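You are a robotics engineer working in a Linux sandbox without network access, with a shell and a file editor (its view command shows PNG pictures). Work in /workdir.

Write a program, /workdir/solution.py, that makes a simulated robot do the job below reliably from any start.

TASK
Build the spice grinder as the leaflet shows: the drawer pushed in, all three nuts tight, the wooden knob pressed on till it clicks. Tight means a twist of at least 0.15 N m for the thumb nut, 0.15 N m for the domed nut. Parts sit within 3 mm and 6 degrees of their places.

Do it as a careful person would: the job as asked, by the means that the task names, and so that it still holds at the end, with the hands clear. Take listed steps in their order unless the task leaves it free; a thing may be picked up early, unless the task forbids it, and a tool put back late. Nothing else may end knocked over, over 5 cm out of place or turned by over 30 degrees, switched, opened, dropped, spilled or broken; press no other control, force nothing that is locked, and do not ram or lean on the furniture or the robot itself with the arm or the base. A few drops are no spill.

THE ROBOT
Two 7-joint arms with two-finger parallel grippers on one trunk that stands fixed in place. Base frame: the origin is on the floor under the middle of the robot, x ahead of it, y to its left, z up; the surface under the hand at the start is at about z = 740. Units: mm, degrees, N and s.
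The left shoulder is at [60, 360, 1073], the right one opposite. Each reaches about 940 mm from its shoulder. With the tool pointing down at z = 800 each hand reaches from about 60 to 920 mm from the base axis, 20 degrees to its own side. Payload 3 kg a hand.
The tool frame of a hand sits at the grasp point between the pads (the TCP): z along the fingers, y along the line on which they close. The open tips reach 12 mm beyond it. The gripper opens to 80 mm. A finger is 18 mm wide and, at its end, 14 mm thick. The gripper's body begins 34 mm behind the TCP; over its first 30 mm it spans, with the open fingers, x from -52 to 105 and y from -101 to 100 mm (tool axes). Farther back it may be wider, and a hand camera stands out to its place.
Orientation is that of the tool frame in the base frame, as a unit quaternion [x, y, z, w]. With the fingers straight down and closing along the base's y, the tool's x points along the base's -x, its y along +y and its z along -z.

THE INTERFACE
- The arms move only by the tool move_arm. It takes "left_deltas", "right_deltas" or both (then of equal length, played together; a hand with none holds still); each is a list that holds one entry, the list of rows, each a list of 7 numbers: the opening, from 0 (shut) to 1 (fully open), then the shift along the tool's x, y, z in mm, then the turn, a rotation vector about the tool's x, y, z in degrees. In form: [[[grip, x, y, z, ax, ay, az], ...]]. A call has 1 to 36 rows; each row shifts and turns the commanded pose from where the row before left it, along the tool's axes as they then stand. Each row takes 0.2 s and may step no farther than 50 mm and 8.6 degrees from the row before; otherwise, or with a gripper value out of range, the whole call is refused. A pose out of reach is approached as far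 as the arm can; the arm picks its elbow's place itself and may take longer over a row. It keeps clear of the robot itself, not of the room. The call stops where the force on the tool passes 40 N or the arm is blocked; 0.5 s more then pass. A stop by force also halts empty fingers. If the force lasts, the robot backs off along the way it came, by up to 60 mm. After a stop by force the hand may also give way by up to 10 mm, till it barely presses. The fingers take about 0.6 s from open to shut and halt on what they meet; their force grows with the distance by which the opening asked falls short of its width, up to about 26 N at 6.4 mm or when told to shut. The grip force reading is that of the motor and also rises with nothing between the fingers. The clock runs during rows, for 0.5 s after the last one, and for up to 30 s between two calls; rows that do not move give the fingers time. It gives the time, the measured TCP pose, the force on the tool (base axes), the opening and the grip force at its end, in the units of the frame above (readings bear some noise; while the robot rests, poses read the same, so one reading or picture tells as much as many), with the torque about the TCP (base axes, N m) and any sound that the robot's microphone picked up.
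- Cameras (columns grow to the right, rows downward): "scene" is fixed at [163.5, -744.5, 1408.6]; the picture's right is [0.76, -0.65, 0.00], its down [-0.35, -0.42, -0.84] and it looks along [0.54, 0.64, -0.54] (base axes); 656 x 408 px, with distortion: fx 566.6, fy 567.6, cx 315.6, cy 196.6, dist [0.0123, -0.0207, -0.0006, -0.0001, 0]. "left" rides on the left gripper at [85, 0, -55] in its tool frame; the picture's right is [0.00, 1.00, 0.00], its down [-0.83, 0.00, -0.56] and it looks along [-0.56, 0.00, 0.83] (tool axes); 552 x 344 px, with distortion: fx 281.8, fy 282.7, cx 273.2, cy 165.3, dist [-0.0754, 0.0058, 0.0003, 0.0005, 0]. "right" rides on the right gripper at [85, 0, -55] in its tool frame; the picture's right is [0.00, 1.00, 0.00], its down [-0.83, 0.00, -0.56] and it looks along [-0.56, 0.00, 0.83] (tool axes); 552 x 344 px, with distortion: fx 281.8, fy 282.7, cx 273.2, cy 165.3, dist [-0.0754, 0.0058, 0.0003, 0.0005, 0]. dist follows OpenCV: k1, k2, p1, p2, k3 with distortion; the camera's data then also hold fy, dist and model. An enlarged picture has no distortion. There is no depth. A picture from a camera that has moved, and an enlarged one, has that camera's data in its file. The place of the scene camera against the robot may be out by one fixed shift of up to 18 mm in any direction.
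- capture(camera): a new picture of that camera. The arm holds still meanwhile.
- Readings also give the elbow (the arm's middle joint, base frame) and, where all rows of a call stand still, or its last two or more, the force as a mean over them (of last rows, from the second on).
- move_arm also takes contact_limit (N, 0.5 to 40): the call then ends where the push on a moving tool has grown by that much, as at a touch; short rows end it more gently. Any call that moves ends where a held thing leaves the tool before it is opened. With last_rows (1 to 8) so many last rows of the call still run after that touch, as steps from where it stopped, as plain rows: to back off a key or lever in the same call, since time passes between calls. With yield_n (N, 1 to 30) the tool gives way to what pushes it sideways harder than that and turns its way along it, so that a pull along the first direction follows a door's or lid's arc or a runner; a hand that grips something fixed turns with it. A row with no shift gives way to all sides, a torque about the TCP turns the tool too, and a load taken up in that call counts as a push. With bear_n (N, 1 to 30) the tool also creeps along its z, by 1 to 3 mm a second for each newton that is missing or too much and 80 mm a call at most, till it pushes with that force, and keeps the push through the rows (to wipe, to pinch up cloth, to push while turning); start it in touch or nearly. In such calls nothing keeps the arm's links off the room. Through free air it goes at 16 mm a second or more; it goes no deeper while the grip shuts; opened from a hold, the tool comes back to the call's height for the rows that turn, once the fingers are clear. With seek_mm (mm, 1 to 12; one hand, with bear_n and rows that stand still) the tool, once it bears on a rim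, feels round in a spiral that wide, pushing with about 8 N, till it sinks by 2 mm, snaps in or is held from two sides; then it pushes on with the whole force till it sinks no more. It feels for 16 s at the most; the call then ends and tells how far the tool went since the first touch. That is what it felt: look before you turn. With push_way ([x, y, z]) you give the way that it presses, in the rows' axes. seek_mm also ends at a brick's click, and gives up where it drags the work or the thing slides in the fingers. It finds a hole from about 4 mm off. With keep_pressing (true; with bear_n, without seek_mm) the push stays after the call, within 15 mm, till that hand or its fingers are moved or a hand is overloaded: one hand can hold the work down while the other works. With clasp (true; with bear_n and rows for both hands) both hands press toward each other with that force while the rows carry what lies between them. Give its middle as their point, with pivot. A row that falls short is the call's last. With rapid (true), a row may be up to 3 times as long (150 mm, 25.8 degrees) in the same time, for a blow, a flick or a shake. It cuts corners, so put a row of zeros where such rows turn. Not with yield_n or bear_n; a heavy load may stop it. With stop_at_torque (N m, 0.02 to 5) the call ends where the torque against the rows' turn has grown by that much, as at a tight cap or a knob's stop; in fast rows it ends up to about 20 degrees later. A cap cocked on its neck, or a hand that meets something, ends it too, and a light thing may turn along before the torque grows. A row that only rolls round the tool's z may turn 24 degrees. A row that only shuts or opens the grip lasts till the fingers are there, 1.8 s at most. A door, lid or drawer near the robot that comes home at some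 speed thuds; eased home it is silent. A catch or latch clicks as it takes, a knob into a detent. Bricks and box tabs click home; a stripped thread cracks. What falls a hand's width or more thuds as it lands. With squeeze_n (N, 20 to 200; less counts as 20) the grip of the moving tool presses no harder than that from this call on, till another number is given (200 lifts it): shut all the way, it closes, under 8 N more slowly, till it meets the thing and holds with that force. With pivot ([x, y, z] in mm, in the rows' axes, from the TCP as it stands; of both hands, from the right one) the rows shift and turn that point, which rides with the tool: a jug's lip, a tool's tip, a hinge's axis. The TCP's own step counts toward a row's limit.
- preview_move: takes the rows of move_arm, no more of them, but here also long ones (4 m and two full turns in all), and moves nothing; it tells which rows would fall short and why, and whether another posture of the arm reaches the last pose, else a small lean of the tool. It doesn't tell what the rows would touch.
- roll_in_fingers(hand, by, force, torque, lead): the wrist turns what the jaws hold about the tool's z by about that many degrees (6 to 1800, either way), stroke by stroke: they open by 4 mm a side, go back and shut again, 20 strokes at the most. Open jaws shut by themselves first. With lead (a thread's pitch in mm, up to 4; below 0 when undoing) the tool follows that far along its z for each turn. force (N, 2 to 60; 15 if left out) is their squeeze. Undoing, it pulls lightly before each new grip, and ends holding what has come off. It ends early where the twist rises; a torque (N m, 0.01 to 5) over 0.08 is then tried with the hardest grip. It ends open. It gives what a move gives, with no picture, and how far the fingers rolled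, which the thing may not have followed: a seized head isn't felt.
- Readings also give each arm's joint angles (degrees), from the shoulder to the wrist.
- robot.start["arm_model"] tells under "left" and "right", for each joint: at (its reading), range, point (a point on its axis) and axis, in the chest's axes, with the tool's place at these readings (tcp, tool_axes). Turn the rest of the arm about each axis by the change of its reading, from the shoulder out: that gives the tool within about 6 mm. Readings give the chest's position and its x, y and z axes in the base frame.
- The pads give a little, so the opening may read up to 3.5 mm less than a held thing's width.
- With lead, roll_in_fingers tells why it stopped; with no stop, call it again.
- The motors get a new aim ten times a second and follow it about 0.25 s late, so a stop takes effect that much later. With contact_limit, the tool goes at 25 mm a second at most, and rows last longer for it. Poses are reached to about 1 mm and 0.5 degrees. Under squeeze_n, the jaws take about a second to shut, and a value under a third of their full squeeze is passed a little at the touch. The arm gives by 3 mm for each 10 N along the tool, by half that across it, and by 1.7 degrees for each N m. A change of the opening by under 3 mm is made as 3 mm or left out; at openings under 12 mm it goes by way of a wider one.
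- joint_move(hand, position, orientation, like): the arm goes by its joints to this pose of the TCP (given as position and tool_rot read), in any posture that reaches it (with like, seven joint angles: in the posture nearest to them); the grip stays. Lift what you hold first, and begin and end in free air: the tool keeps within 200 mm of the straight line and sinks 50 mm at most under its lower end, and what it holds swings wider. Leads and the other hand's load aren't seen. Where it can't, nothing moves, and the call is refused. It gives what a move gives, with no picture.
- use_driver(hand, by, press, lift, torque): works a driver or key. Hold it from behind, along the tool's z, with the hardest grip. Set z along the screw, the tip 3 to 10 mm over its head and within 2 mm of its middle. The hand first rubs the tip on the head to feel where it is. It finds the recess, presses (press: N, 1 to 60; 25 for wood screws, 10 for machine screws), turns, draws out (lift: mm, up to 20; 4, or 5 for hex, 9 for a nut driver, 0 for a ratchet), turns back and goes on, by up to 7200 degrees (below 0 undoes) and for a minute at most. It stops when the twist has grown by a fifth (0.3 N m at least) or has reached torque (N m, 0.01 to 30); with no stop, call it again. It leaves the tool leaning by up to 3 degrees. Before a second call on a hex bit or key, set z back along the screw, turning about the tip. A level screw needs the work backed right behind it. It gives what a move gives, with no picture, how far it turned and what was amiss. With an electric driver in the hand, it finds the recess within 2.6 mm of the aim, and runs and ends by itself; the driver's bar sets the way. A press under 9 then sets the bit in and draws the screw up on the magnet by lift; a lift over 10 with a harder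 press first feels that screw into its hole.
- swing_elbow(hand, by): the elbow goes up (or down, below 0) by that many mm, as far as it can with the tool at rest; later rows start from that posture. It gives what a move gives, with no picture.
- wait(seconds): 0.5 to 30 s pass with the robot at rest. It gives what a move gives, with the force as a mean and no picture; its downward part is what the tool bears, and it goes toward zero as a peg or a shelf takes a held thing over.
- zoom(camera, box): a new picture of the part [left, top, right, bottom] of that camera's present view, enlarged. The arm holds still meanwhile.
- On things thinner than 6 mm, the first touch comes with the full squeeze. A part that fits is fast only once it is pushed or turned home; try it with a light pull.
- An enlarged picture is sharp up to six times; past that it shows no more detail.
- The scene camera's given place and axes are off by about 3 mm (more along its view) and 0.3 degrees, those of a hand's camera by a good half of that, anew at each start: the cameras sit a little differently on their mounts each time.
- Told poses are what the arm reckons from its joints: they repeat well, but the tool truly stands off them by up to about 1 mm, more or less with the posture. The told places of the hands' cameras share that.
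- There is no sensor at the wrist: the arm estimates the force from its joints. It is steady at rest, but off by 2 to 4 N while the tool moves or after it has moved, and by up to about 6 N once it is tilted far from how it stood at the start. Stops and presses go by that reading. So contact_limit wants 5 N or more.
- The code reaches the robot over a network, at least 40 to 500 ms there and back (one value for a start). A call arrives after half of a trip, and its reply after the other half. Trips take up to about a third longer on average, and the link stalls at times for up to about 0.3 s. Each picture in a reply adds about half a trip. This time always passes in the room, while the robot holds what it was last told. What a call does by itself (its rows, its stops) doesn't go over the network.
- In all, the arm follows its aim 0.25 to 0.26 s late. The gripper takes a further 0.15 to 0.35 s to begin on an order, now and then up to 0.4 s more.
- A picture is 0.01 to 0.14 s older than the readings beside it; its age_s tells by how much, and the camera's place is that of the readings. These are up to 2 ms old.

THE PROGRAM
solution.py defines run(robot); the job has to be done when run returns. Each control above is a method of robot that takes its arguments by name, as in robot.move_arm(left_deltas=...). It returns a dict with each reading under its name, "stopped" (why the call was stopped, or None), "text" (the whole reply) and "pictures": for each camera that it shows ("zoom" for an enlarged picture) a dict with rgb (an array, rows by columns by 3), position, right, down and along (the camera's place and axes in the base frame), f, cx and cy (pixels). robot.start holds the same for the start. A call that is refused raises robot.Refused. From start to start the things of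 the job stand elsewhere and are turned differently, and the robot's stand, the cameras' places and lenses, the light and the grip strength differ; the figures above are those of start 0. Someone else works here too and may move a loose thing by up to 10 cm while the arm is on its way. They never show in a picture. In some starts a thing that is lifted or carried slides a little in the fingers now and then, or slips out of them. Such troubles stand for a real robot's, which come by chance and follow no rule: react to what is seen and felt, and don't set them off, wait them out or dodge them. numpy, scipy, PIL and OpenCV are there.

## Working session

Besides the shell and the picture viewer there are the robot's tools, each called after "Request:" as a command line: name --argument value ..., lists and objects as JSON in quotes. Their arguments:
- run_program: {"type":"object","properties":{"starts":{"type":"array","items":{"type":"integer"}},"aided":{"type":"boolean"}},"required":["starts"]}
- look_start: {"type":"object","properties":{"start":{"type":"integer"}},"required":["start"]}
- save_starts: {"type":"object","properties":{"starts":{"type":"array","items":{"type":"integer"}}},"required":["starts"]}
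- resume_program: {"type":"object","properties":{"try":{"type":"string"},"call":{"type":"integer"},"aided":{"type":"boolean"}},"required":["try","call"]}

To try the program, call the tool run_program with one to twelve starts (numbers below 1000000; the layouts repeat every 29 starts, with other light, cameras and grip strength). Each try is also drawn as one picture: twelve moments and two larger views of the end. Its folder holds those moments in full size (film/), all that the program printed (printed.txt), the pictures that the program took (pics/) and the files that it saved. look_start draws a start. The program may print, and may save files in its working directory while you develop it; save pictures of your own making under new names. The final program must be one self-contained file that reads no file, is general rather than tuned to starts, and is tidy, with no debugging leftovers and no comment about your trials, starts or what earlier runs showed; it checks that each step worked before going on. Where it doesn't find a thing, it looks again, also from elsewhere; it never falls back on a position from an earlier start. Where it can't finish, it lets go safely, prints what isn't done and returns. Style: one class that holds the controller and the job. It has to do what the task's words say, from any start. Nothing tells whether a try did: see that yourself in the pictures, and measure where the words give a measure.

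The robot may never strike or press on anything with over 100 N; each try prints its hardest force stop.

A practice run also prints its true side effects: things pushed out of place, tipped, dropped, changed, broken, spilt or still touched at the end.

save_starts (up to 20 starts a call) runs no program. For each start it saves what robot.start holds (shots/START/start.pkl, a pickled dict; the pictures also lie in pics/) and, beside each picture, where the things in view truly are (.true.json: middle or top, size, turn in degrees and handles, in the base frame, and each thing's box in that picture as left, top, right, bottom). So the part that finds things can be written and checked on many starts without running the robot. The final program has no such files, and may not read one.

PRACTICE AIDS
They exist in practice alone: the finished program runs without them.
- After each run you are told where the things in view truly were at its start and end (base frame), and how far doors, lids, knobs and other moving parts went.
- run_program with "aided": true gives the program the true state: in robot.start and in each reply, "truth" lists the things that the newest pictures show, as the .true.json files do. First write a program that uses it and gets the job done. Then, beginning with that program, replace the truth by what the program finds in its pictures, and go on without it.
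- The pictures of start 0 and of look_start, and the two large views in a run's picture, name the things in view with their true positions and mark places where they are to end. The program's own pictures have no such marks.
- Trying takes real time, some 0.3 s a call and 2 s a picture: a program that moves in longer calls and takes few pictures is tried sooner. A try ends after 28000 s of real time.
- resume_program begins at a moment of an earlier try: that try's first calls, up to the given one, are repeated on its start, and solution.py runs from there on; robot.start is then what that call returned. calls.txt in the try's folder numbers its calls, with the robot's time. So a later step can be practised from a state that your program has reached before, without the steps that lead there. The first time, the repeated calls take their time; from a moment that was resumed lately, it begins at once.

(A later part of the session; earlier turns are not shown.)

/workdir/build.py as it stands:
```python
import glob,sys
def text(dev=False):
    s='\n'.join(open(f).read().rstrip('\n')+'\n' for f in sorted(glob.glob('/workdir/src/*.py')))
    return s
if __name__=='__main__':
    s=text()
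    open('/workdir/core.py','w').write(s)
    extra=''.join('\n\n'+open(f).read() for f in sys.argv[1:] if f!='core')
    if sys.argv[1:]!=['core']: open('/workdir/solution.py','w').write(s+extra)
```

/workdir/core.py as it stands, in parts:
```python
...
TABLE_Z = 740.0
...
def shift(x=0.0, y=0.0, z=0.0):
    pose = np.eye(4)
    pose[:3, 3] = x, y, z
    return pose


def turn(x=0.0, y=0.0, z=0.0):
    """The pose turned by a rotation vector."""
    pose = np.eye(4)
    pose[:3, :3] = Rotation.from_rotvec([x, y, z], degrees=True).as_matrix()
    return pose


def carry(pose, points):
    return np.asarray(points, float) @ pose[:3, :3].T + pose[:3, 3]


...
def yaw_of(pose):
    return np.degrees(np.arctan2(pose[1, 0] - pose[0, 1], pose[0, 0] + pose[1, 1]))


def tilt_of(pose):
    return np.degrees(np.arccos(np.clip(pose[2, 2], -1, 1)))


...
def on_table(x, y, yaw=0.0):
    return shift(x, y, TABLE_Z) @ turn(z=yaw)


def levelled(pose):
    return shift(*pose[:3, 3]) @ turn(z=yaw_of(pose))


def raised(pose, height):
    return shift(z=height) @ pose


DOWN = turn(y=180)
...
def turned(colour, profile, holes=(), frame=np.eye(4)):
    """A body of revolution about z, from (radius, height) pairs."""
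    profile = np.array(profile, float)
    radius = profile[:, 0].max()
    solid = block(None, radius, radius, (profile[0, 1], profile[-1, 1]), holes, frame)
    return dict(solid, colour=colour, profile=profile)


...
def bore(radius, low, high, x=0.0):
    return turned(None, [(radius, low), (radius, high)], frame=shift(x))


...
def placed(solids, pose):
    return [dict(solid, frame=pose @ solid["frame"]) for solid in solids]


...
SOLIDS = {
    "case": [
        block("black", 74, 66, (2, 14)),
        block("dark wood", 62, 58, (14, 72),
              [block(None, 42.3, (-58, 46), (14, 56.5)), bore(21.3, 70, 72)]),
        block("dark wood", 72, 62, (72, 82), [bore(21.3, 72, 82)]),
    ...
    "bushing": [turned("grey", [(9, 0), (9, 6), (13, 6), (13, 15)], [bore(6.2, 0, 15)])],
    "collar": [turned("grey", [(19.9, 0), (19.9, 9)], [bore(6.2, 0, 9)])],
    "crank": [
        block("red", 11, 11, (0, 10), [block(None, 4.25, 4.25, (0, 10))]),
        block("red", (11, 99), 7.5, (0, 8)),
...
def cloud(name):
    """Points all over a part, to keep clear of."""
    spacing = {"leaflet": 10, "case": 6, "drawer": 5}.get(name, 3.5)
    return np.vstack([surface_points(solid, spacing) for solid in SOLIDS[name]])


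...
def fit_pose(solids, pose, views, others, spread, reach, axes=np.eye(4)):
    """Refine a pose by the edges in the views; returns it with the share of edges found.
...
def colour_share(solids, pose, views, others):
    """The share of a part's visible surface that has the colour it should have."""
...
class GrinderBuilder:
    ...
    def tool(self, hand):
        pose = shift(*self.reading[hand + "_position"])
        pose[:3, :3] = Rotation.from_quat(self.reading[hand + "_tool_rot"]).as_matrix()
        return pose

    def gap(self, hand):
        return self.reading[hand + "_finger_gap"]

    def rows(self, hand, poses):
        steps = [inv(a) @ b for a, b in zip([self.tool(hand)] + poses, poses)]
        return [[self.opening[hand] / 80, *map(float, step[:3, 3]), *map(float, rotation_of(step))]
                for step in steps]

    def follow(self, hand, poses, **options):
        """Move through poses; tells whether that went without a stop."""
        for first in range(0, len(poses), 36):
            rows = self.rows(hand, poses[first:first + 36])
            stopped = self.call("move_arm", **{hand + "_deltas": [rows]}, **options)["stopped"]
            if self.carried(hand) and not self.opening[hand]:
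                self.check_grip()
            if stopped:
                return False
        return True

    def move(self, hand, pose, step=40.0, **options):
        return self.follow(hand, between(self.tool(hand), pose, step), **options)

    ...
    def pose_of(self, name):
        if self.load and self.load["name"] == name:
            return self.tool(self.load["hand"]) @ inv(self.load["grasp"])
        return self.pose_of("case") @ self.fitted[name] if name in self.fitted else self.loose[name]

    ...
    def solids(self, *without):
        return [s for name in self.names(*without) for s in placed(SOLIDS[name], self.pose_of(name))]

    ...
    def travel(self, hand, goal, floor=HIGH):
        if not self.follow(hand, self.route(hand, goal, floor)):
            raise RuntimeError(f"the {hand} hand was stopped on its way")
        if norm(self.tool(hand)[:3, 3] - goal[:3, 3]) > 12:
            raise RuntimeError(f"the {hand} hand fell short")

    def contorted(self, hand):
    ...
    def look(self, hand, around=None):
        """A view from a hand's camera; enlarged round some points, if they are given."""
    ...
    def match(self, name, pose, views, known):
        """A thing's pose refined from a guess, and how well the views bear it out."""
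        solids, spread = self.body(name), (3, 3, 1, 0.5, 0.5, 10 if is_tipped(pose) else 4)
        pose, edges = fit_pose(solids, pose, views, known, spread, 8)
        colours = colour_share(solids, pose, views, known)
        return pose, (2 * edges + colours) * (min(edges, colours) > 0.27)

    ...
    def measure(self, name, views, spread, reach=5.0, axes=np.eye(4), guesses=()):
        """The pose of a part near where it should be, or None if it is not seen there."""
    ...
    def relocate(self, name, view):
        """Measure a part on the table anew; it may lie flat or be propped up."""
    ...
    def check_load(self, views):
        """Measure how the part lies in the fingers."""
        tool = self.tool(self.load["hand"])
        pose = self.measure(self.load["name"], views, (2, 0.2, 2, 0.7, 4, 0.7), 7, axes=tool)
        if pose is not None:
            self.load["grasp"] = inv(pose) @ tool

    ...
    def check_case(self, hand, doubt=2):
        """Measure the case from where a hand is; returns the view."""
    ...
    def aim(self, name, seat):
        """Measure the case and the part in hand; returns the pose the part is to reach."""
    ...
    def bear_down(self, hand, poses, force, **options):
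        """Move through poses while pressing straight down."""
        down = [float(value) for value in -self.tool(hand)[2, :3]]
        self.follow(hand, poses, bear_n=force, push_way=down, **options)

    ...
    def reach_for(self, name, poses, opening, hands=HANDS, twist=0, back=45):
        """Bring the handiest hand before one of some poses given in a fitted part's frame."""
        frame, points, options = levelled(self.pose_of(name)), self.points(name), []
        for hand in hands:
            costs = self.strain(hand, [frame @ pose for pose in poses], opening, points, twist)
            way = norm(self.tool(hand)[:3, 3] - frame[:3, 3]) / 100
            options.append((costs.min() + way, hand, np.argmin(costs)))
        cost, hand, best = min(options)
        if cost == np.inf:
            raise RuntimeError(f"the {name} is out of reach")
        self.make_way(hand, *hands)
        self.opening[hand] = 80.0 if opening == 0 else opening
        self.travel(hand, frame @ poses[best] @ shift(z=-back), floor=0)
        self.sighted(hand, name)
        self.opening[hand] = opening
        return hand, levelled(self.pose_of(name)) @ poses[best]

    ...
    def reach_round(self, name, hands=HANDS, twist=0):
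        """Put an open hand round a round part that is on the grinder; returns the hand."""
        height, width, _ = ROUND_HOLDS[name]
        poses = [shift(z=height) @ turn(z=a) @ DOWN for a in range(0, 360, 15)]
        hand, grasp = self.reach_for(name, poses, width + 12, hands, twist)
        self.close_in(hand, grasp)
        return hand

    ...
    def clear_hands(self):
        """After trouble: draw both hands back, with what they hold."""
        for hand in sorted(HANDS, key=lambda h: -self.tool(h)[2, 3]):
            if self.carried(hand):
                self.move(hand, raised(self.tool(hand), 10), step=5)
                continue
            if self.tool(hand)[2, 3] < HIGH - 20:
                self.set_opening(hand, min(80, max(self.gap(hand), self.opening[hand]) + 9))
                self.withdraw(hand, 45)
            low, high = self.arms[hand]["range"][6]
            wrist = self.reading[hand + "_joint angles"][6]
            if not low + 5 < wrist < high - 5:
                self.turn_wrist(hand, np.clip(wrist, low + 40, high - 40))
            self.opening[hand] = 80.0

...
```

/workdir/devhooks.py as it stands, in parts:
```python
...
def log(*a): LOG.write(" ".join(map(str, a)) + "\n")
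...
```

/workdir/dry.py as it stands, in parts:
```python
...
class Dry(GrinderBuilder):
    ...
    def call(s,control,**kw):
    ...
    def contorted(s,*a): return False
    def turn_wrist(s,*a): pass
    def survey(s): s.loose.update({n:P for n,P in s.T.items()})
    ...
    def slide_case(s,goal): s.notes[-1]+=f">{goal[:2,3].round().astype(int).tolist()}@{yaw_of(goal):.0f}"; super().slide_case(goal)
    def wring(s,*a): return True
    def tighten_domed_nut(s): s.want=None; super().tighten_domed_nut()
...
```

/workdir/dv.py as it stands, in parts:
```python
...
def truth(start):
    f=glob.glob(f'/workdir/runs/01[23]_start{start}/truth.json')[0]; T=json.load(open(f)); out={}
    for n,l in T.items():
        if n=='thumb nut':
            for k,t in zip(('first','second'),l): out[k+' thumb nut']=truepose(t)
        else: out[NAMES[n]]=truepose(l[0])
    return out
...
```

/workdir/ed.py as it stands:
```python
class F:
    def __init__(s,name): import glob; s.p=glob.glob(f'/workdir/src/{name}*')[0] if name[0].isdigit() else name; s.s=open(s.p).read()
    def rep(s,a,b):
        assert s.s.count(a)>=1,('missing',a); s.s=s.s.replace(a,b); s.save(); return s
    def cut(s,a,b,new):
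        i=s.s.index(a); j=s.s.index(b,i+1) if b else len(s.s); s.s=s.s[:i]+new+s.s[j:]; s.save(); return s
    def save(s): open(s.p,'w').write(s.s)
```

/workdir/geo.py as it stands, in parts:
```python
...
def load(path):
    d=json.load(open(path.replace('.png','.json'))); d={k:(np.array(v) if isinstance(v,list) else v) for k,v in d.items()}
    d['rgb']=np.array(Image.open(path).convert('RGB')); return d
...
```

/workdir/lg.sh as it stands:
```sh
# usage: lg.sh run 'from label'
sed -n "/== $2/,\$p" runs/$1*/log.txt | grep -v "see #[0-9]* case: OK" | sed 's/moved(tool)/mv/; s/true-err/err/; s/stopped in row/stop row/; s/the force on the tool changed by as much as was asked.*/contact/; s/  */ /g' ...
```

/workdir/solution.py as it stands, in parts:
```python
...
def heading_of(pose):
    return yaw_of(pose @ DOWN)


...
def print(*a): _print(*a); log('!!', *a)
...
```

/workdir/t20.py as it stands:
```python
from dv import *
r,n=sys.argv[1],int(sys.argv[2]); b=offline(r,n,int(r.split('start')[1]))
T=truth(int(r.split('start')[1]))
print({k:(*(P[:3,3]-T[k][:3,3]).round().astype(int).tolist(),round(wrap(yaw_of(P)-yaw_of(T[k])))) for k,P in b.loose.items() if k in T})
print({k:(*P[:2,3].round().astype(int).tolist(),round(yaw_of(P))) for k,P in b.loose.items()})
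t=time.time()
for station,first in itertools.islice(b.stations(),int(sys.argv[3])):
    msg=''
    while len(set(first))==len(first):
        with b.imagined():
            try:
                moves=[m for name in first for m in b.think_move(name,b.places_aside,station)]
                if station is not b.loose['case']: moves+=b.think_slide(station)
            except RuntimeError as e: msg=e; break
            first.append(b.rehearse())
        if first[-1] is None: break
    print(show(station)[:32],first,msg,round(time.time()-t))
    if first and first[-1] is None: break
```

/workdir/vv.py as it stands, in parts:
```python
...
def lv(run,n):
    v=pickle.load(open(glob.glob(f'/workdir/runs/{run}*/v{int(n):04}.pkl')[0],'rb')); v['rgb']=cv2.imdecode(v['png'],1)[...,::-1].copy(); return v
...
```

```bash
cd /workdir && export OMP_NUM_THREADS=1; python - <<'E'
import pickle,glob,numpy as np
from dv import *
for run,h in (('034_start4','left'),('034_start5','right'),('034_start5','left')):
  for f in sorted(glob.glob(f'runs/{run}/state*.pkl'))[-9:-3]:
    s=pickle.load(open(f,'rb')); r=s['reading']; P=np.eye(4); P[:3,:3]=Rotation.from_quat(r[h+'_tool_rot']).as_matrix()
    print(run,h,f[-8:],r[h+'_joint angles'],r[h+'_position'],round(heading_of(P)))
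for n in range(270,284):
    try: v=pickle.load(open(f'runs/034_start4/v{n:04}.pkl','rb')); print(n,v['hand'],heading_of(v['tool']))
    except OSError: pass
E
grep -n -A10 "def roll" runs/034_start4/solution.py
```

```text
034_start4 left 0218.pkl [-87.8, -6.5, 112.8, 120.6, 14.1, 75.9, 18.4] [479.7, 120.6, 1020.3] 0
034_start4 left 0231.pkl [-53.7, 21.3, 85.5, 120.7, -10.5, 75.2, 38.9] [479.7, 120.4, 1019.9] 0
034_start4 left 0244.pkl [-54.7, 32.6, 89.6, 120.2, -20.6, 77.7, 47.0] [479.7, 119.4, 1019.4] 0
034_start4 left 0271.pkl [-11.4, 60.9, 65.4, 77.8, -55.5, 75.5, -32.2] [686.6, -4.2, 938.5] -88
034_start4 left 0282.pkl [-16.8, 80.8, 88.5, 78.0, -81.4, 89.7, -208.7] [685.8, -3.7, 932.2] 90
034_start4 left 0283.pkl [-15.7, 85.0, 98.5, 76.1, -87.9, 98.6, -208.9] [686.1, -2.7, 974.0] 90
034_start5 right 0319.pkl [16.8, 32.5, 24.8, 97.3, -16.4, 54.5, -66.5] [587.6, 51.7, 927.8] 114
034_start5 right 0343.pkl [20.5, 34.9, 27.3, 94.0, -20.7, 56.4, -67.0] [558.8, 102.7, 929.2] 122
034_start5 right 0365.pkl [34.1, 31.0, 10.2, 94.9, -7.0, 54.9, 44.7] [560.5, 99.9, 939.6] 2
034_start5 right 0390.pkl [26.7, 33.0, 19.7, 92.0, -13.7, 59.3, -28.5] [560.6, 102.3, 945.8] 79
034_start5 right 0410.pkl [21.1, 29.6, 24.2, 96.5, -11.3, 54.9, -43.1] [560.2, 95.9, 963.7] 92
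034_start5 right 0447.pkl [-44.2, 78.0, 75.3, 127.5, 38.1, 6.4, -129.1] [553.5, 8.3, 888.0] 87
034_start5 left 0319.pkl [12.8, -29.3, -28.9, 130.7, -14.3, 76.1, -9.3] [449.0, 518.5, 1160.7] 0
034_start5 left 0343.pkl [12.7, -29.3, -28.9, 130.7, -14.3, 76.1, -9.3] [448.9, 518.4, 1160.8] 0
034_start5 left 0365.pkl [12.7, -29.3, -28.9, 130.7, -14.3, 76.1, -9.3] [448.9, 518.5, 1160.7] 0
034_start5 left 0390.pkl [12.6, -29.3, -28.8, 130.7, -14.2, 76.1, -9.4] [449.0, 518.4, 1160.7] 0
034_start5 left 0410.pkl [12.6, -29.3, -28.8, 130.7, -14.2, 76.0, -9.4] [449.0, 518.4, 1160.7] 0
034_start5 left 0447.pkl [-40.8, 98.7, 108.6, 115.6, -89.9, 110.8, -208.5] [556.9, 103.1, 977.7] 78
270 left -87.5691434991086
271 left -87.5691434991086
273 left 2.8641923683292934
274 left 2.8641923683292934
281 left 90.16208130496295
282 left 90.16208130496295
1594:    def roll(self, hand, degrees):
1595-        """Spin a nut down lightly, until the twist rises or it has gone so far."""
1596-        wrist, reply = self.reading[hand + "_joint angles"][6], dict(stopped=None)
1597-        while degrees > 60 and not reply["stopped"]:
1598-            reply = self.call("roll_in_fingers", hand=hand, by=min(degrees, 1800), force=15,
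1599-                              torque=0.2, lead=1.0)
1600-            degrees -= max(reply["fingers rolled"], 300)
1601-        self.opening[hand] = self.gap(hand)
1602-        back = np.linspace(0, wrist - self.reading[hand + "_joint angles"][6], 21)
1603-        self.follow(hand, [self.tool(hand) @ turn(z=angle) for angle in back[1:]])
1604-
```

```bash
cd /workdir && export OMP_NUM_THREADS=1; python - <<'E'
from ed import F
f=F('70')
f.cut('    def turn_wrist(','    def wring','''    def unwind(self, hand, room):
        """Roll the tool until the arm's last joint has some room to both of its ends."""
        low, high = self.arms[hand]["range"][6]
        for _ in range(3):
            wrist = self.reading[hand + "_joint angles"][6]
            angle = np.clip(wrist, low + room, high - room) - wrist
            if abs(angle) > 10:
                self.move(hand, self.tool(hand) @ turn(z=angle))

    def roll(self, hand, degrees):
        """Spin a nut down lightly, until the twist rises or it has gone so far."""
        reply = dict(stopped=None)
        while degrees > 60 and not reply["stopped"]:
            reply = self.call("roll_in_fingers", hand=hand, by=min(degrees, 1800), force=15,
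                              torque=0.2, lead=1.0)
            degrees -= max(reply["fingers rolled"], 300)
        self.opening[hand] = self.gap(hand)
        self.unwind(hand, 85)

''')
f.cut('''            low, high = self.arms[hand]["range"][6]
            wrist = self.reading[hand + "_joint angles"][6]
            if not low''','''            self.opening[hand] = 80.0

    def recover''','''            self.unwind(hand, 25)
''')
f.rep('poses = [shift(z=height) @ turn(z=a) @ DOWN for a in range(0, 360, 15)]\n        hand, grasp','poses = [shift(z=height + 2) @ turn(z=a) @ DOWN for a in range(0, 360, 15)]\n        hand, grasp')
F('dry.py').rep('def turn_wrist','def unwind')
f=F('60')
f.rep('''            if stopped:
                return False
''','''            if stopped or not options and norm((self.tool(hand) - chunk[-1])[:3, 3]) > 12:
                return False
''').rep('''            rows = self.rows(hand, poses[first:first + 36])
            stopped = self.call("move_arm", **{hand + "_deltas": [rows]}, **options)["stopped"]
''','''            chunk = poses[first:first + 36]
            stopped = self.call("move_arm", **{hand + "_deltas": [self.rows(hand, chunk)]}, **options)["stopped"]
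''').rep('''        if norm(self.tool(hand)[:3, 3] - goal[:3, 3]) > 12:
            raise RuntimeError(f"the {hand} hand fell short")
''','').rep("tells whether that went without a stop.","tells whether the hand got there without a stop.")
E
sh lg.sh 035_start9 "collar" 260 | head -22; sh lg.sh 035_start3 "bridge" 260 | head -32
```

```text
== collar (call 325, 822 s, real 600)
 pick collar right at [ 673. -138. 753.] heading 105 lean [0. 0. 0.]
 see #329 collar: OK q0.54 c0.54 [ 672.72 -135.68 738.76] y-0.00 t0.04 mv [-2.44 -0.73 0.17] [ 0.03 -0.01 0. ] err [ 0.72 1.32 -0.74] yaw -76.0 tilt 0
 #334 835s r {'contact_limit': 10} p[672.2, -135.8, 752.1] F[0.4, 0.0, -0.7] gap 56.1 
 gap 39.2
 #337 840s r {} p[669.3, -124.5, 830.4] F[-0.2, 0.5, -0.6] gap 0.0 stop row 4 (right hand): the held thing left the tool; the commanded pose is now the 
!! collar: the collar slipped out of the fingers
== RECOVER (call 337, 840 s, real 607)
 see #357 collar: FAIL q0.28 c0.53 [ 671.12 -136.63 740.94] y-0.04 t0.59 mv [ 1.22 0.18 -1.31] [-0.59 0.19 0.04] err [-0.91 -0.66 1.44] yaw -76.0 tilt 0
 see #375 collar: OK q0.36 c0.63 [ 671.63 -137.77 750.86] y71.79 t179.67 mv [ 0.03 0.24 -11.4 ] [155.63 89.83 0.87] err [-0.35 -1.76 2.36] yaw -76.0 tilt 0
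 see #375 collar: OK q0.43 c0.64 [ 671.51 -138.07 751.29] y76.19 t179.47 mv [-0.2 -0.25 -0.43] [-0.2 0.04 -0. ] err [-0.45 -2.05 2.79] yaw -76.0 tilt 0
 survey {'leafle': (994.0, -297.0, -88), 'case': (641.0, 17.0, 13), 'rest': (721.0, -262.0, 97), 'crank': (732.0, -154.0, 35), 'knob': (456.0, -310.0, 10), 'domed ': (851.0, -202.0, 0), 'collar': (672.0, -138.0, 76)}
== RECOVERED (call 375, 904 s, real 641)
!! collar: the collar is out of reach
== RECOVER (call 375, 904 s, real 648)
 survey {'leafle': (993.0, -297.0, -88), 'case': (641.0, 17.0, 13), 'rest': (720.0, -262.0, 97), 'crank': (731.0, -154.0, 35), 'knob': (456.0, -311.0, 9), 'domed ': (850.0, -203.0, 0), 'collar': (672.0, -138.0, 72)}
== RECOVERED (call 388, 927 s, real 659)
!! collar: the collar is out of reach
== RECOVER (call 388, 927 s, real 666)
 survey {'leafle': (994.0, -297.0, -88), 'case': (641.0, 17.0, 13), 'rest': (721.0, -262.0, 97), 'crank': (731.0, -154.0, 35), 'knob': (456.0, -311.0, 9), 'domed ': (851.0, -202.0, 0), 'collar': (672.0, -138.0, 71)}
== RECOVERED (call 401, 950 s, real 676)
!! collar: the collar is out of reach
== bridge (call 198, 344 s, real 371)
 pick bridge right at [ 749. -282. 766.] heading 86 lean [-0. -0. -0.]
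 see #203 bridge: OK q0.83 c0.55 [ 746.27 -308.89 750.64] y86.18 t0.16 mv [-1.62 1.1 0.63] [ 0.01 -0.03 0.14] err [0.28 0.11 0.5 ] yaw -94.0 tilt 0
 #205 360s r {'contact_limit': 10} p[748.8, -279.6, 765.0] F[0.9, -0.4, 1.3] gap 44.4 
 gap 27.6
 see #210 bridge: OK q0.82 c0.62 [703.84 -35.87 923.49] y20.47 t0.65 mv [-0.11 0.2 0.02] [0.09 0.02 0.26] err [0.86 0.17 1.35] yaw -159.0 tilt 1
 see #213 bridge: OK q0.82 c0.60 [702.35 -37.96 895.38] y20.44 t0.29 mv [-0.45 0.02 0.04] [0.17 0.16 0.03] err [1.35 1.06 0.24] yaw -159.0 tilt 0
 #218 377s r {'contact_limit': 6} p[729.1, -28.3, 885.3] F[1.2, -0.3, -1.1] gap 27.6 stop row 8 (right hand): contact
 #219 394s r {'bear_n': 9, 'seek_mm': 4} p[731.0, -30.1, 878.9] F[0.2, -0.9, 5.2] gap 27.6 the right tool went since the first touch: [1.0, -2.0, 0.0]
 see #220 case: FAIL q0.00 c0.58 [702.38 -38.27 740. ] y-159.63 t0.00 mv [ 0. -0. -0.09] [-0.04 0.04 -0. ] err [-0.62 1.73 0.5 ] yaw -161.0 tilt 0
!! bridge: the case is not where it was
== RECOVER (call 220, 394 s, real 404)
 put down [560. 160. 740.] y0.00 t0.00
 see #223 bridge: OK q0.84 c0.54 [560.2 160.5 759.36] y0.03 t0.51 mv [ 0.41 -0.07 -0.04] [-0.05 -0.15 -0.09] err [0.19 0.47 0.22] yaw -180.0 tilt 1
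 #225 404s r {'contact_limit': 6} p[588.8, 159.3, 754.9] F[0.4, -1.2, -1.3] gap 27.6 stop row 5 (right hand): contact
 survey {'leafle': (972.0, -317.0, -90), 'case': (704.0, -41.0, -160), 'bridge': (560.0, 159.0, 1), 'rest': (719.0, -308.0, 86), 'crank': (525.0, 4.0, -170), 'knob': (596.0, -311.0, 128), 'collar': (506.0, -356.0, 0), 'bushin': (524.0, -99.0, 0), 'first ': (57
== RECOVERED (call 240, 420 s, real 420)
!! bridge: the bridge is out of reach
== RECOVER (call 240, 420 s, real 422)
 survey {'leafle': (971.0, -316.0, -90), 'case': (704.0, -41.0, -160), 'bridge': (561.0, 159.0, 1), 'rest': (719.0, -308.0, 86), 'crank': (526.0, 3.0, -171), 'knob': (595.0, -312.0, 128), 'collar': (506.0, -356.0, 0), 'bushin': (525.0, -100.0, 0), 'first ': (5
== RECOVERED (call 253, 437 s, real 433)
!! bridge: the bridge is out of reach
== RECOVER (call 253, 437 s, real 434)
 survey {'leafle': (972.0, -316.0, -90), 'case': (704.0, -41.0, -160), 'bridge': (560.0, 159.0, 1), 'rest': (719.0, -308.0, 86), 'crank': (526.0, 3.0, -170), 'knob': (595.0, -312.0, 127), 'collar': (506.0, -357.0, 0), 'bushin': (524.0, -100.0, 0), 'first ': (5
== RECOVERED (call 266, 456 s, real 446)
!! bridge: the bridge is out of reach
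== RECOVER (call 266, 456 s, real 447)
 survey {'leafle': (971.0, -317.0, -90), 'case': (704.0, -41.0, -160), 'bridge': (560.0, 159.0, 1), 'rest': (719.0, -309.0, 86), 'crank': (526.0, 3.0, -170), 'knob': (596.0, -311.0, 128), 'collar': (506.0, -357.0, 0), 'bushin': (524.0, -100.0, 0), 'first ': (5
== RECOVERED (call 279, 473 s, real 458)
!! bridge: the bridge is out of reach
== RECOVER (call 279, 473 s, real 459)
 survey {'leafle': (971.0, -317.0, -90), 'case': (704.0, -41.0, -160), 'bridge': (561.0, 159.0, 1), 'rest': (719.0, -308.0, 86), 'crank': (526.0, 4.0, -170), 'knob': (595.0, -311.0, 128), 'collar': (506.0, -356.0, 0), 'bushin': (524.0, -99.0, 0), 'first ': (57
```

```bash
cd /workdir && export OMP_NUM_THREADS=1; cat vv.py; cat vf.py; python - <<'E'
from ed import F
F('25').rep('''def lies(name):''','''def grounded(name, pose):
    """A measured pose made level, and set on the table, where it nearly is so."""
    pose = levelled(pose) if tilt_of(pose) < 3 else pose
    bottom = carry(pose, cloud(name))[:, 2].min() if tilt_of(pose) > 1 else pose[2, 3]
    return raised(pose, TABLE_Z - bottom) if bottom < TABLE_Z + 3.5 else pose


def lies(name):''').rep('"collar": (0, 90, 180)','"collar": (0, 90)')
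f=F('60')
f.rep('self.loose[name] = levelled(pose) if tilt_of(pose) < 3 else pose','self.loose[name] = grounded(name, pose)')
f.rep('''        colours = colour_share(solids, pose, views, known)
        return pose, (2''','''        colours = colour_share(solids, pose, views, known)
        return grounded(name, pose), (2''')
f.rep('''                guess = self.loose[name]
                if name == "case":
                    guess = on_table(*guess[:2, 3], yaw_of(guess))
                pose, likeness = self.match(name, guess, views, self.solids(name, *self.fitted))
''','''                guess = grounded(name, self.loose[name])
                pose, likeness = self.match(name, guess, views, self.solids(name, *self.fitted))
''')
E
python vv.py 035_start3 213 220 ; cp m1.png m2.png; python vv.py 035_start9 329 356 357 375 names=collar
```

```text
# usage: vv.py run n1 n2 ... [names=a,b] : draws the saved views with the believed poses
from dv import *
def lv(run,n):
    v=pickle.load(open(glob.glob(f'/workdir/runs/{run}*/v{int(n):04}.pkl')[0],'rb')); v['rgb']=cv2.imdecode(v['png'],1)[...,::-1].copy(); return v
if __name__=='__main__':
    run=sys.argv[1]; ns=[a for a in sys.argv[2:] if '=' not in a]; o=dict(a.split('=') for a in sys.argv[2:] if '=' in a)
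    imgs=[]
    for n in ns:
        v=lv(run,n); sc=float(o.get('w',640))/v['rgb'].shape[1]
        img=cv2.resize(v['rgb'],None,fx=sc,fy=sc,interpolation=cv2.INTER_CUBIC)
        if 'gain' in o: img=np.clip((img/255.)**(1/float(o['gain']))*255,0,255).astype(np.uint8)
        for name,P in v['poses'].items():
            if o.get('names','all')=='all' or name in o['names'].split(','):
                others=[s for m,Q in v['poses'].items() if m!=name for s in placed(SOLIDS[m],Q)]
                draw(v,placed(SOLIDS[name],P),others,sc,img)
        cv2.putText(img,str(n),(4,16),0,.6,(255,255,0),2); imgs.append(img)
    sheet(imgs,cols=int(o.get('cols',2)))
# usage: vf.py run n:name[:spread] ... : fits a part in saved views (from the believed pose) and draws it
from dv import *
from vv import lv
run=sys.argv[1]; imgs=[]; o=dict(a.split('=') for a in sys.argv[2:] if '=' in a)
for a in [a for a in sys.argv[2:] if '=' not in a]:
    n,name,*sp=a.split(':'); v=lv(run,n); P=v['poses'][name]
    others=[s for m,Q in v['poses'].items() if m!=name for s in placed(SOLIDS[m],Q)]
    sp=[float(x) for x in sp[0].split(',')] if sp else (2,2,.5,.3,.3,1)
    Q,q=fit_pose(SOLIDS[name],P,[v],others,sp,5)
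    print(n,name,show(Q),round(q,2),(Q-P)[:3,3],[t['centre'] for t in v['truth'].get('thumb nut' if 'thumb' in name else name,[])])
    sc=float(o.get('w',640))/v['rgb'].shape[1]
    img=cv2.resize(v['rgb'],None,fx=sc,fy=sc,interpolation=cv2.INTER_CUBIC)
    img=np.clip((img/255.)**(1/float(o.get('gain',1.4)))*255,0,255).astype(np.uint8)
    draw(v,placed(SOLIDS[name],Q),others,sc,img); cv2.putText(img,str(n),(4,16),0,.6,(255,255,0),2); imgs.append(img)
sheet(imgs,cols=int(o.get('cols',2)))Traceback (most recent call last):
  File "/workdir/vv.py", line 9, in <module>
    v=lv(run,n); sc=float(o.get('w',640))/v['rgb'].shape[1]
  File "/workdir/vv.py", line 4, in lv
    v=pickle.load(open(glob.glob(f'/workdir/runs/{run}*/v{int(n):04}.pkl')[0],'rb')); v['rgb']=cv2.imdecode(v['png'],1)[...,::-1].copy(); return v
                       ~~~~~~~~~~~~~~~~~~~~~~~~~~~~~~~~~~~~~~~~~~~~~~~~~~~^^^
IndexError: list index out of range
```

View /workdir/m2.png

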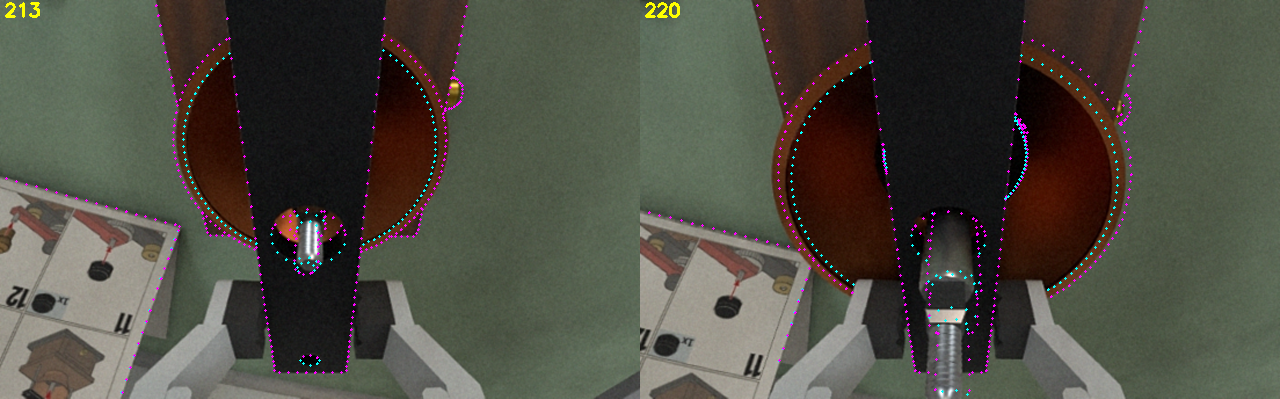

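View /workdir/m1.png

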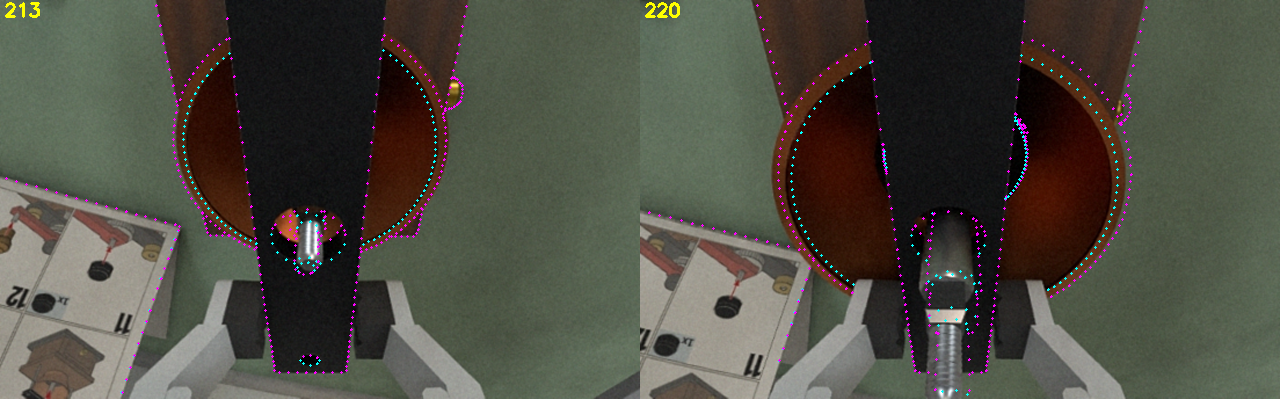

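```bash
cd /workdir && export OMP_NUM_THREADS=1; python - <<'E'
from ed import F
f=F('70')
f.rep('''                self.bear_down(hand, [self.tool(hand)] * 4, 9, seek_mm=4)
                goal = self.aim(name, seat)
''','''                self.bear_down(hand, [self.tool(hand)] * 4, 9, seek_mm=4)
                self.check_load()
''')
f.rep('''        view, held = self.check_case(hand), carry(self.pose_of(name), cloud(name))
        close = self.look(hand, held) if np.ptp(held, axis=0).max() < 70 else view
        self.check_load([close])
''','''        views = [self.check_case(hand), self.check_load()]
''').rep("self.measure(guide, [view, close], ","self.measure(guide, views, ")
f.rep("self.check_load([self.look(hand, carry(self.pose_of(name), cloud(name)))])","self.check_load()").rep("self.check_load([self.look(hand)])","self.check_load()")
f.rep('''        close = self.look(hand, carry(self.pose_of(name), cloud(name)))
        spread, guesses''','''        close = self.look_at(hand, name)
        spread, guesses''').rep("self.relocate(name, self.look(hand, carry(self.loose[name], cloud(name))))","self.relocate(name, self.look_at(hand, name))")
f=F('60')
f.cut('    def check_load(',None,'''    def check_load(self):
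        """Measure how the part lies in the fingers; returns the view."""
        hand, name = self.load["hand"], self.load["name"]
        view, tool = self.look_at(hand, name), self.tool(hand)
        pose = self.measure(name, [view], (2, 0.2, 2, 0.7, 4, 0.7), 7, axes=tool)
        if pose is not None:
            self.load["grasp"] = inv(pose) @ tool
        return view
''')
f.rep('''    def calibrate(self''','''    def look_at(self, hand, name):
        return self.look(hand, carry(self.pose_of(name), cloud(name)))

    def calibrate(self''')
E
ls runs/035_start9/v03[2-7]*; python vv.py 035_start9 329 355 357 375 names=collar
```

```text
runs/035_start9/v0320.pkl
runs/035_start9/v0321.pkl
runs/035_start9/v0324.pkl
runs/035_start9/v0325.pkl
runs/035_start9/v0327.pkl
runs/035_start9/v0329.pkl
runs/035_start9/v0342.pkl
runs/035_start9/v0343.pkl
runs/035_start9/v0345.pkl
runs/035_start9/v0346.pkl
runs/035_start9/v0348.pkl
runs/035_start9/v0349.pkl
runs/035_start9/v0351.pkl
runs/035_start9/v0352.pkl
runs/035_start9/v0355.pkl
runs/035_start9/v0357.pkl
runs/035_start9/v0360.pkl
runs/035_start9/v0361.pkl
runs/035_start9/v0363.pkl
runs/035_start9/v0364.pkl
runs/035_start9/v0366.pkl
runs/035_start9/v0367.pkl
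runs/035_start9/v0369.pkl
runs/035_start9/v0370.pkl
runs/035_start9/v0373.pkl
runs/035_start9/v0375.pkl
runs/035_start9/v0378.pkl
runs/035_start9/v0379.pkl
```

View /workdir/m1.png

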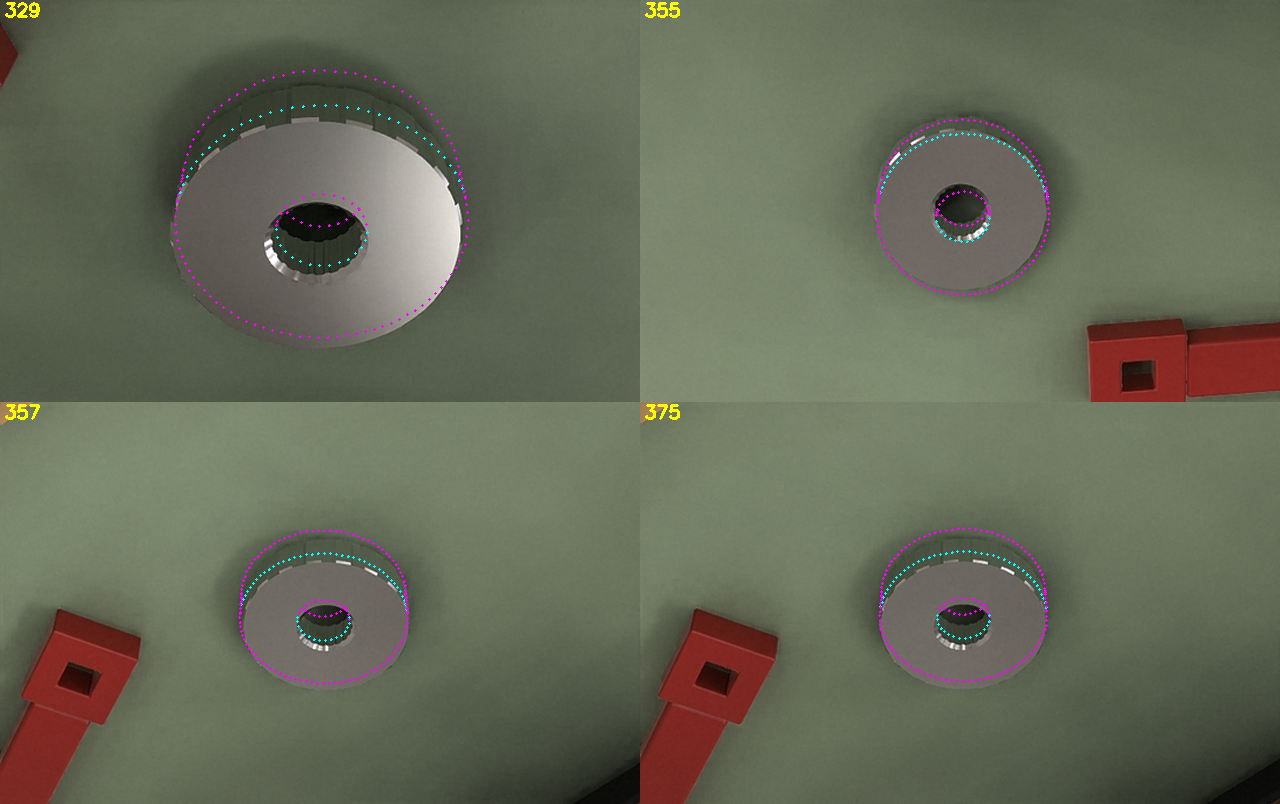

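```bash
cd /workdir && export OMP_NUM_THREADS=1; cat > t24.py <<'E'
from dv import *
from vv import lv
import re
def gather(name,runs='03[45]'):
    out=[]
    for f in sorted(glob.glob(f'runs/{runs}*/log.txt')):
        for n in sorted({int(m) for m in re.findall(rf'see #(\d+) {name}:',open(f).read())}):
            try: v=lv(f.split('/')[1],n)
            except IndexError: continue
            if name in v['poses'] and tilt_of(v['poses'][name])<20: out.append((f.split('/')[1],n,v))
    return out
def score(name,model,V):
    qs=[];es=[]
    for r,n,v in V:
        others=[s for m,Q in v['poses'].items() if m!=name for s in placed(SOLIDS[m],Q)]
        P,q=fit_pose(model,v['poses'][name],[v],others,(2,2,1,.5,.5,1),5); qs.append(q)
        T=v['truth'].get(name); es.append(inv(v['tool'])[:3,:3]@(carry(P,(0,0,4.5))-T[0]['centre']))
    return np.array(qs),np.array(es)
if __name__=='__main__':
    V=gather('collar'); print(len(V))
    for prof,hole in [([(19.9,0),(19.9,9)],[(6.2,0),(6.2,9)]),
        ([(19.6,0),(19.6,9)],[(6.2,0),(6.2,8),(7.2,9)]),
        ([(19.3,0),(19.3,9)],[(6.2,0),(6.2,8),(7.2,9)]),
        ([(19.3,0),(19.3,9)],[(6.0,0),(6.0,8),(7.0,9)]),
        ([(19.3,0),(19.3,9)],[(6.3,0),(6.3,7.8),(7.5,9)]),
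        ([(19.9,0),(19.9,8.2),(19.2,9)],[(6.2,0),(6.2,8),(7.2,9)]),
        ([(19.5,0),(19.5,8.2),(19.2,9)],[(7.2,0),(7.2,9)]),]:
        q,e=score('collar',[turned('grey',prof,[turned(None,hole)])],V); print(prof,hole,q.mean().round(2),q.min().round(2),e.mean(0),e.std(0))
E
python t24.py
```

```text
27
[(19.9, 0), (19.9, 9)] [(6.2, 0), (6.2, 9)] 0.6 0.37 [-0.07  0.13  0.1 ] [0.74 0.53 0.83]
[(19.6, 0), (19.6, 9)] [(6.2, 0), (6.2, 8), (7.2, 9)] 0.64 0.4 [ 0.59  0.13 -0.78] [0.61 0.52 0.79]
[(19.3, 0), (19.3, 9)] [(6.2, 0), (6.2, 8), (7.2, 9)] 0.62 0.38 [ 1.56  0.14 -1.84] [0.61 0.52 0.9 ]
[(19.3, 0), (19.3, 9)] [(6.0, 0), (6.0, 8), (7.0, 9)] 0.63 0.37 [ 1.63  0.14 -1.89] [0.59 0.51 0.93]
[(19.3, 0), (19.3, 9)] [(6.3, 0), (6.3, 7.8), (7.5, 9)] 0.59 0.38 [ 1.56  0.15 -1.86] [0.63 0.51 0.89]
[(19.9, 0), (19.9, 8.2), (19.2, 9)] [(6.2, 0), (6.2, 8), (7.2, 9)] 0.63 0.44 [ 0.35  0.14 -0.83] [0.67 0.52 0.83]
[(19.5, 0), (19.5, 8.2), (19.2, 9)] [(7.2, 0), (7.2, 9)] 0.6 0.38 [ 1.43  0.14 -1.86] [0.6  0.52 0.97]
```

```bash
cd /workdir && export OMP_NUM_THREADS=1; python - <<'E'
from ed import F
F('20').rep('''    "collar": [turned("grey", [(19.9, 0), (19.9, 9)], [bore(6.2, 0, 9)])],''','''    "collar": [
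        turned("grey", [(19.9, 0), (19.9, 8.2), (19.4, 9)], [turned(None, [(6.2, 0), (6.2, 8), (7.2, 9)])]),
    ],''')
F('t20.py').rep("T=truth(","b.loose={k:grounded(k,P) for k,P in b.loose.items()}\nT=truth(")
E
sh lg.sh 035_start10 "case" 330 | head -14;  sh lg.sh 035_start0 "case" 300 | head -24
```

```text
== case (call 13, 14 s, real 123)
 pick case right at [701. -31. 823.] heading 76 lean [ 0. -0. 0.]
 #20 59s r {'contact_limit': 10} p[701.0, -30.5, 823.4] F[-2.1, 0.1, 0.6] gap 52.0 
 gap 43.1
 slide [620. 0. 739.48] y-15.00 t0.00
 see #30 case: FAIL q0.21 c0.64 [624.36 1.08 740.09] y-10.19 t0.06 mv [-4.01 1.13 1.17] [-0.13 0.17 -4.95] err [ 5.44 -2.89 0.59] yaw -3.0 tilt 0
!! case: the case is not where it was
== RECOVER (call 30, 76 s, real 163)
 survey {'leafle': (970.0, -251.0, -95), 'case': (619.0, 3.0, -3), 'drawer': (510.0, 223.0, 19), 'hopper': (680.0, 302.0, 0), 'bridge': (736.0, -302.0, 90), 'rest': (708.0, -301.0, 89), 'crank': (504.0, -240.0, 0), 'ring': (795.0, -33.0, 0), 'knob': (596.0, -292.0, -33), 'collar': (577.0, -159.0, 0), 'bushin': (674.0, -221.0, 0)
== RECOVERED (call 45, 93 s, real 193)
!! case: there is no room to work on the case
== RECOVER (call 45, 93 s, real 303)
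 survey {'leafle': (969.0, -251.0, -95), 'case': (619.0, 3.0, -3), 'drawer': (510.0, 224.0, 18), 'hopper': (680.0, 302.0, 0), 'bridge': (735.0, -302.0, 90), 'rest': (707.0, -301.0, 90), 'crank': (505.0, -240.0, 0), 'ring': (794.0, -33.0, 0), 'knob': (596.0, -292.0, -31), 'collar': (577.0, -159.0, 0), 'bushin': (673.0, -221.0, 0)
== RECOVERED (call 58, 139 s, real 320)
== case (call 13, 11 s, real 106)
!! case: there is no room to work on the case
== RECOVER (call 13, 11 s, real 258)
 survey {'leafle': (966.0, -318.0, -98), 'case': (726.0, 44.0, 66), 'drawer': (537.0, 154.0, -121), 'hopper': (514.0, 314.0, 0), 'bridge': (757.0, -215.0, 96), 'rest': (729.0, -218.0, 96), 'crank': (530.0, -144.0, 10), 'ring': (503.0, 7.0, 0), 'knob': (401.0, -54.0, -29), 'collar': (527.0, -117.0, 0
== RECOVERED (call 26, 53 s, real 279)
 pick domed nut left at [592. 25. 756.] heading 30 lean [ -0. -10. -0.]
 see #31 domed nut: OK q0.82 c0.53 [592.45 26.34 739.73] y-0.00 t0.03 mv [-1.03 1.3 0.22] [ 0. -0.04 -0. ] err [-0.55 0.34 0.13] yaw -48.0 tilt 0
 #33 73s l {'contact_limit': 10} p[592.4, 25.8, 755.6] F[1.4, -0.6, 3.0] gap 42.0 
 gap 24.9
 put down [ 439.95 -159.97 740. ] y-30.00 t0.00
 see #41 domed nut: OK q0.70 c0.37 [ 441.65 -159.6 758.87] y-29.66 t0.37 mv [-1.38 0.1 -0.21] [-0.04 -0.28 0.01] err [ 0.58 0.4 -0.73] yaw -77.0 tilt 0
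 #44 86s l {'contact_limit': 6} p[439.2, -159.6, 755.5] F[-0.6, -0.1, 0.7] gap 24.9 stop row 5 (left hand): contact
 pick case left at [688. 61. 823.] heading -114 lean [-0. -0. -0.]
 #54 100s l {'contact_limit': 10} p[688.5, 61.7, 821.9] F[0.0, -0.6, 1.4] gap 51.9 
 gap 42.9
 slide [660. 0. 740.05] y-165.00 t0.00
 pick case left at [660. 42. 823.] heading 3 lean [ 0. 0. -0.]
 #69 131s l {'contact_limit': 10} p[660.4, 41.2, 822.0] F[-0.1, -0.6, 1.0] gap 51.5 
 gap 42.9
 slide [660. 0. 739.31] y-165.00 t0.00
== drawer (call 78, 140 s, real 335)
 pick drawer left at [498. 132. 776.] heading -31 lean [ 0. 0. -0.]
 see #84 drawer: OK q0.68 c0.54 [537.48 154.69 739.03] y-121.27 t0.56 mv [0.16 0.96 0.72] [0.12 0.16 0.15] err [ 0.69 -0.35 -0.61] yaw -121.0 tilt 0
 #89 158s l {'contact_limit': 10} p[498.4, 132.9, 773.9] F[0.6, 2.0, -2.0] gap 22.2 
```

```bash
cd /workdir && export OMP_NUM_THREADS=1; python - <<'E'
from ed import F
f=F('70')
f.cut('    def check_case(','    def aim(','''    def check_case(self, hand, slewed=False):
        """Measure the case from where a hand is, which may have slewed it; returns the view."""
        view, case, grip = self.look(hand), self.loose["case"], shift(*self.tool(hand)[:3, 3])
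        guesses = [grip @ turn(z=angle) @ inv(grip) @ on_table(*case[:2, 3], yaw_of(case))
                   for angle in (range(-18, 19, 3) if slewed else (0,))]
        case = self.measure("case", [view], (2, 2, 1, 0.25, 0.25, 1), 6 + 3 * slewed, guesses=guesses)
        if case is None:
            raise RuntimeError("the case is not where it was")
        self.loose["case"] = case
        return view

''').rep("self.check_case(hand, 6)","self.check_case(hand, slewed=True)")
E
(python t20.py 035_start10 45 5 | tail -6 | cut -c1-600 > d1.txt &  python t20.py 035_start0 13 5 | tail -6 | cut -c1-600 > d2.txt; wait); cat d1.txt d2.txt
```

```text
{'leaflet': (2, -1, 0, 0), 'case': (-42, 23, 0, -79), 'drawer': (-2, 1, 0, 0), 'hopper': (-1, 1, 0, -91), 'bridge': (0, -2, 1, 180), 'rest': (0, -1, 0, 179), 'crank': (0, -1, 0, 0), 'ring': (1, -1, 0, 107), 'knob': (0, -1, 0, -2), 'collar': (-1, -1, 0, 107), 'bushing': (0, -2, 0, 160), 'first thumb nut': (159, -226, 0, 150), 'second thumb nut': (-160, 224, 0, -56), 'domed nut': (1, -3, 0, -24), 'shaft': (0, 0, 0, 75)}
{'leaflet': (970, -251, -95), 'case': (619, 3, -3), 'drawer': (510, 223, 19), 'hopper': (680, 302, 0), 'bridge': (736, -302, 90), 'rest': (708, -301, 89), 'crank': (504, -240, 0), 'ring': (795, -33, 0), 'knob': (596, -292, -33), 'collar': (577, -159, 0), 'bushing': (674, -221, 0), 'first thumb nut': (676, -148, 0), 'second thumb nut': (516, 78, 0), 'domed nut': (820, -245, 0), 'shaft': (694, 117, 0)}
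[619.34   3.21 740.  ] yaw -2.84 ['second thumb nut', None]  5
{'leaflet': (967, -318, -98), 'case': (726, 44, 66), 'drawer': (538, 154, -121), 'hopper': (514, 315, 0), 'bridge': (757, -214, 97), 'rest': (729, -217, 96), 'crank': (529, -142, 8), 'ring': (503, 7, 0), 'knob': (401, -54, -28), 'collar': (527, -116, 0), 'bushing': (810, -135, 0), 'first thumb nut': (524, -268, 0), 'second thumb nut': (690, -366, 0), 'domed nut': (593, 25, 0), 'shaft': (743, 229, 0)}
[660.   0. 740.] yaw -165.00 til ['domed nut', 'collar'] the crank cannot be taken 4
[680.  20. 740.] yaw -150.00 til ['domed nut', 'collar'] the crank cannot be taken 6
[700.  20. 740.] yaw -60.00 tilt ['domed nut', 'collar'] the crank cannot be taken 7
[680.  40. 740.] yaw -135.00 til ['domed nut', 'collar'] the crank cannot be taken 9
[700.   0. 740.] yaw -135.00 til ['domed nut', 'collar'] the crank cannot be taken 11
```

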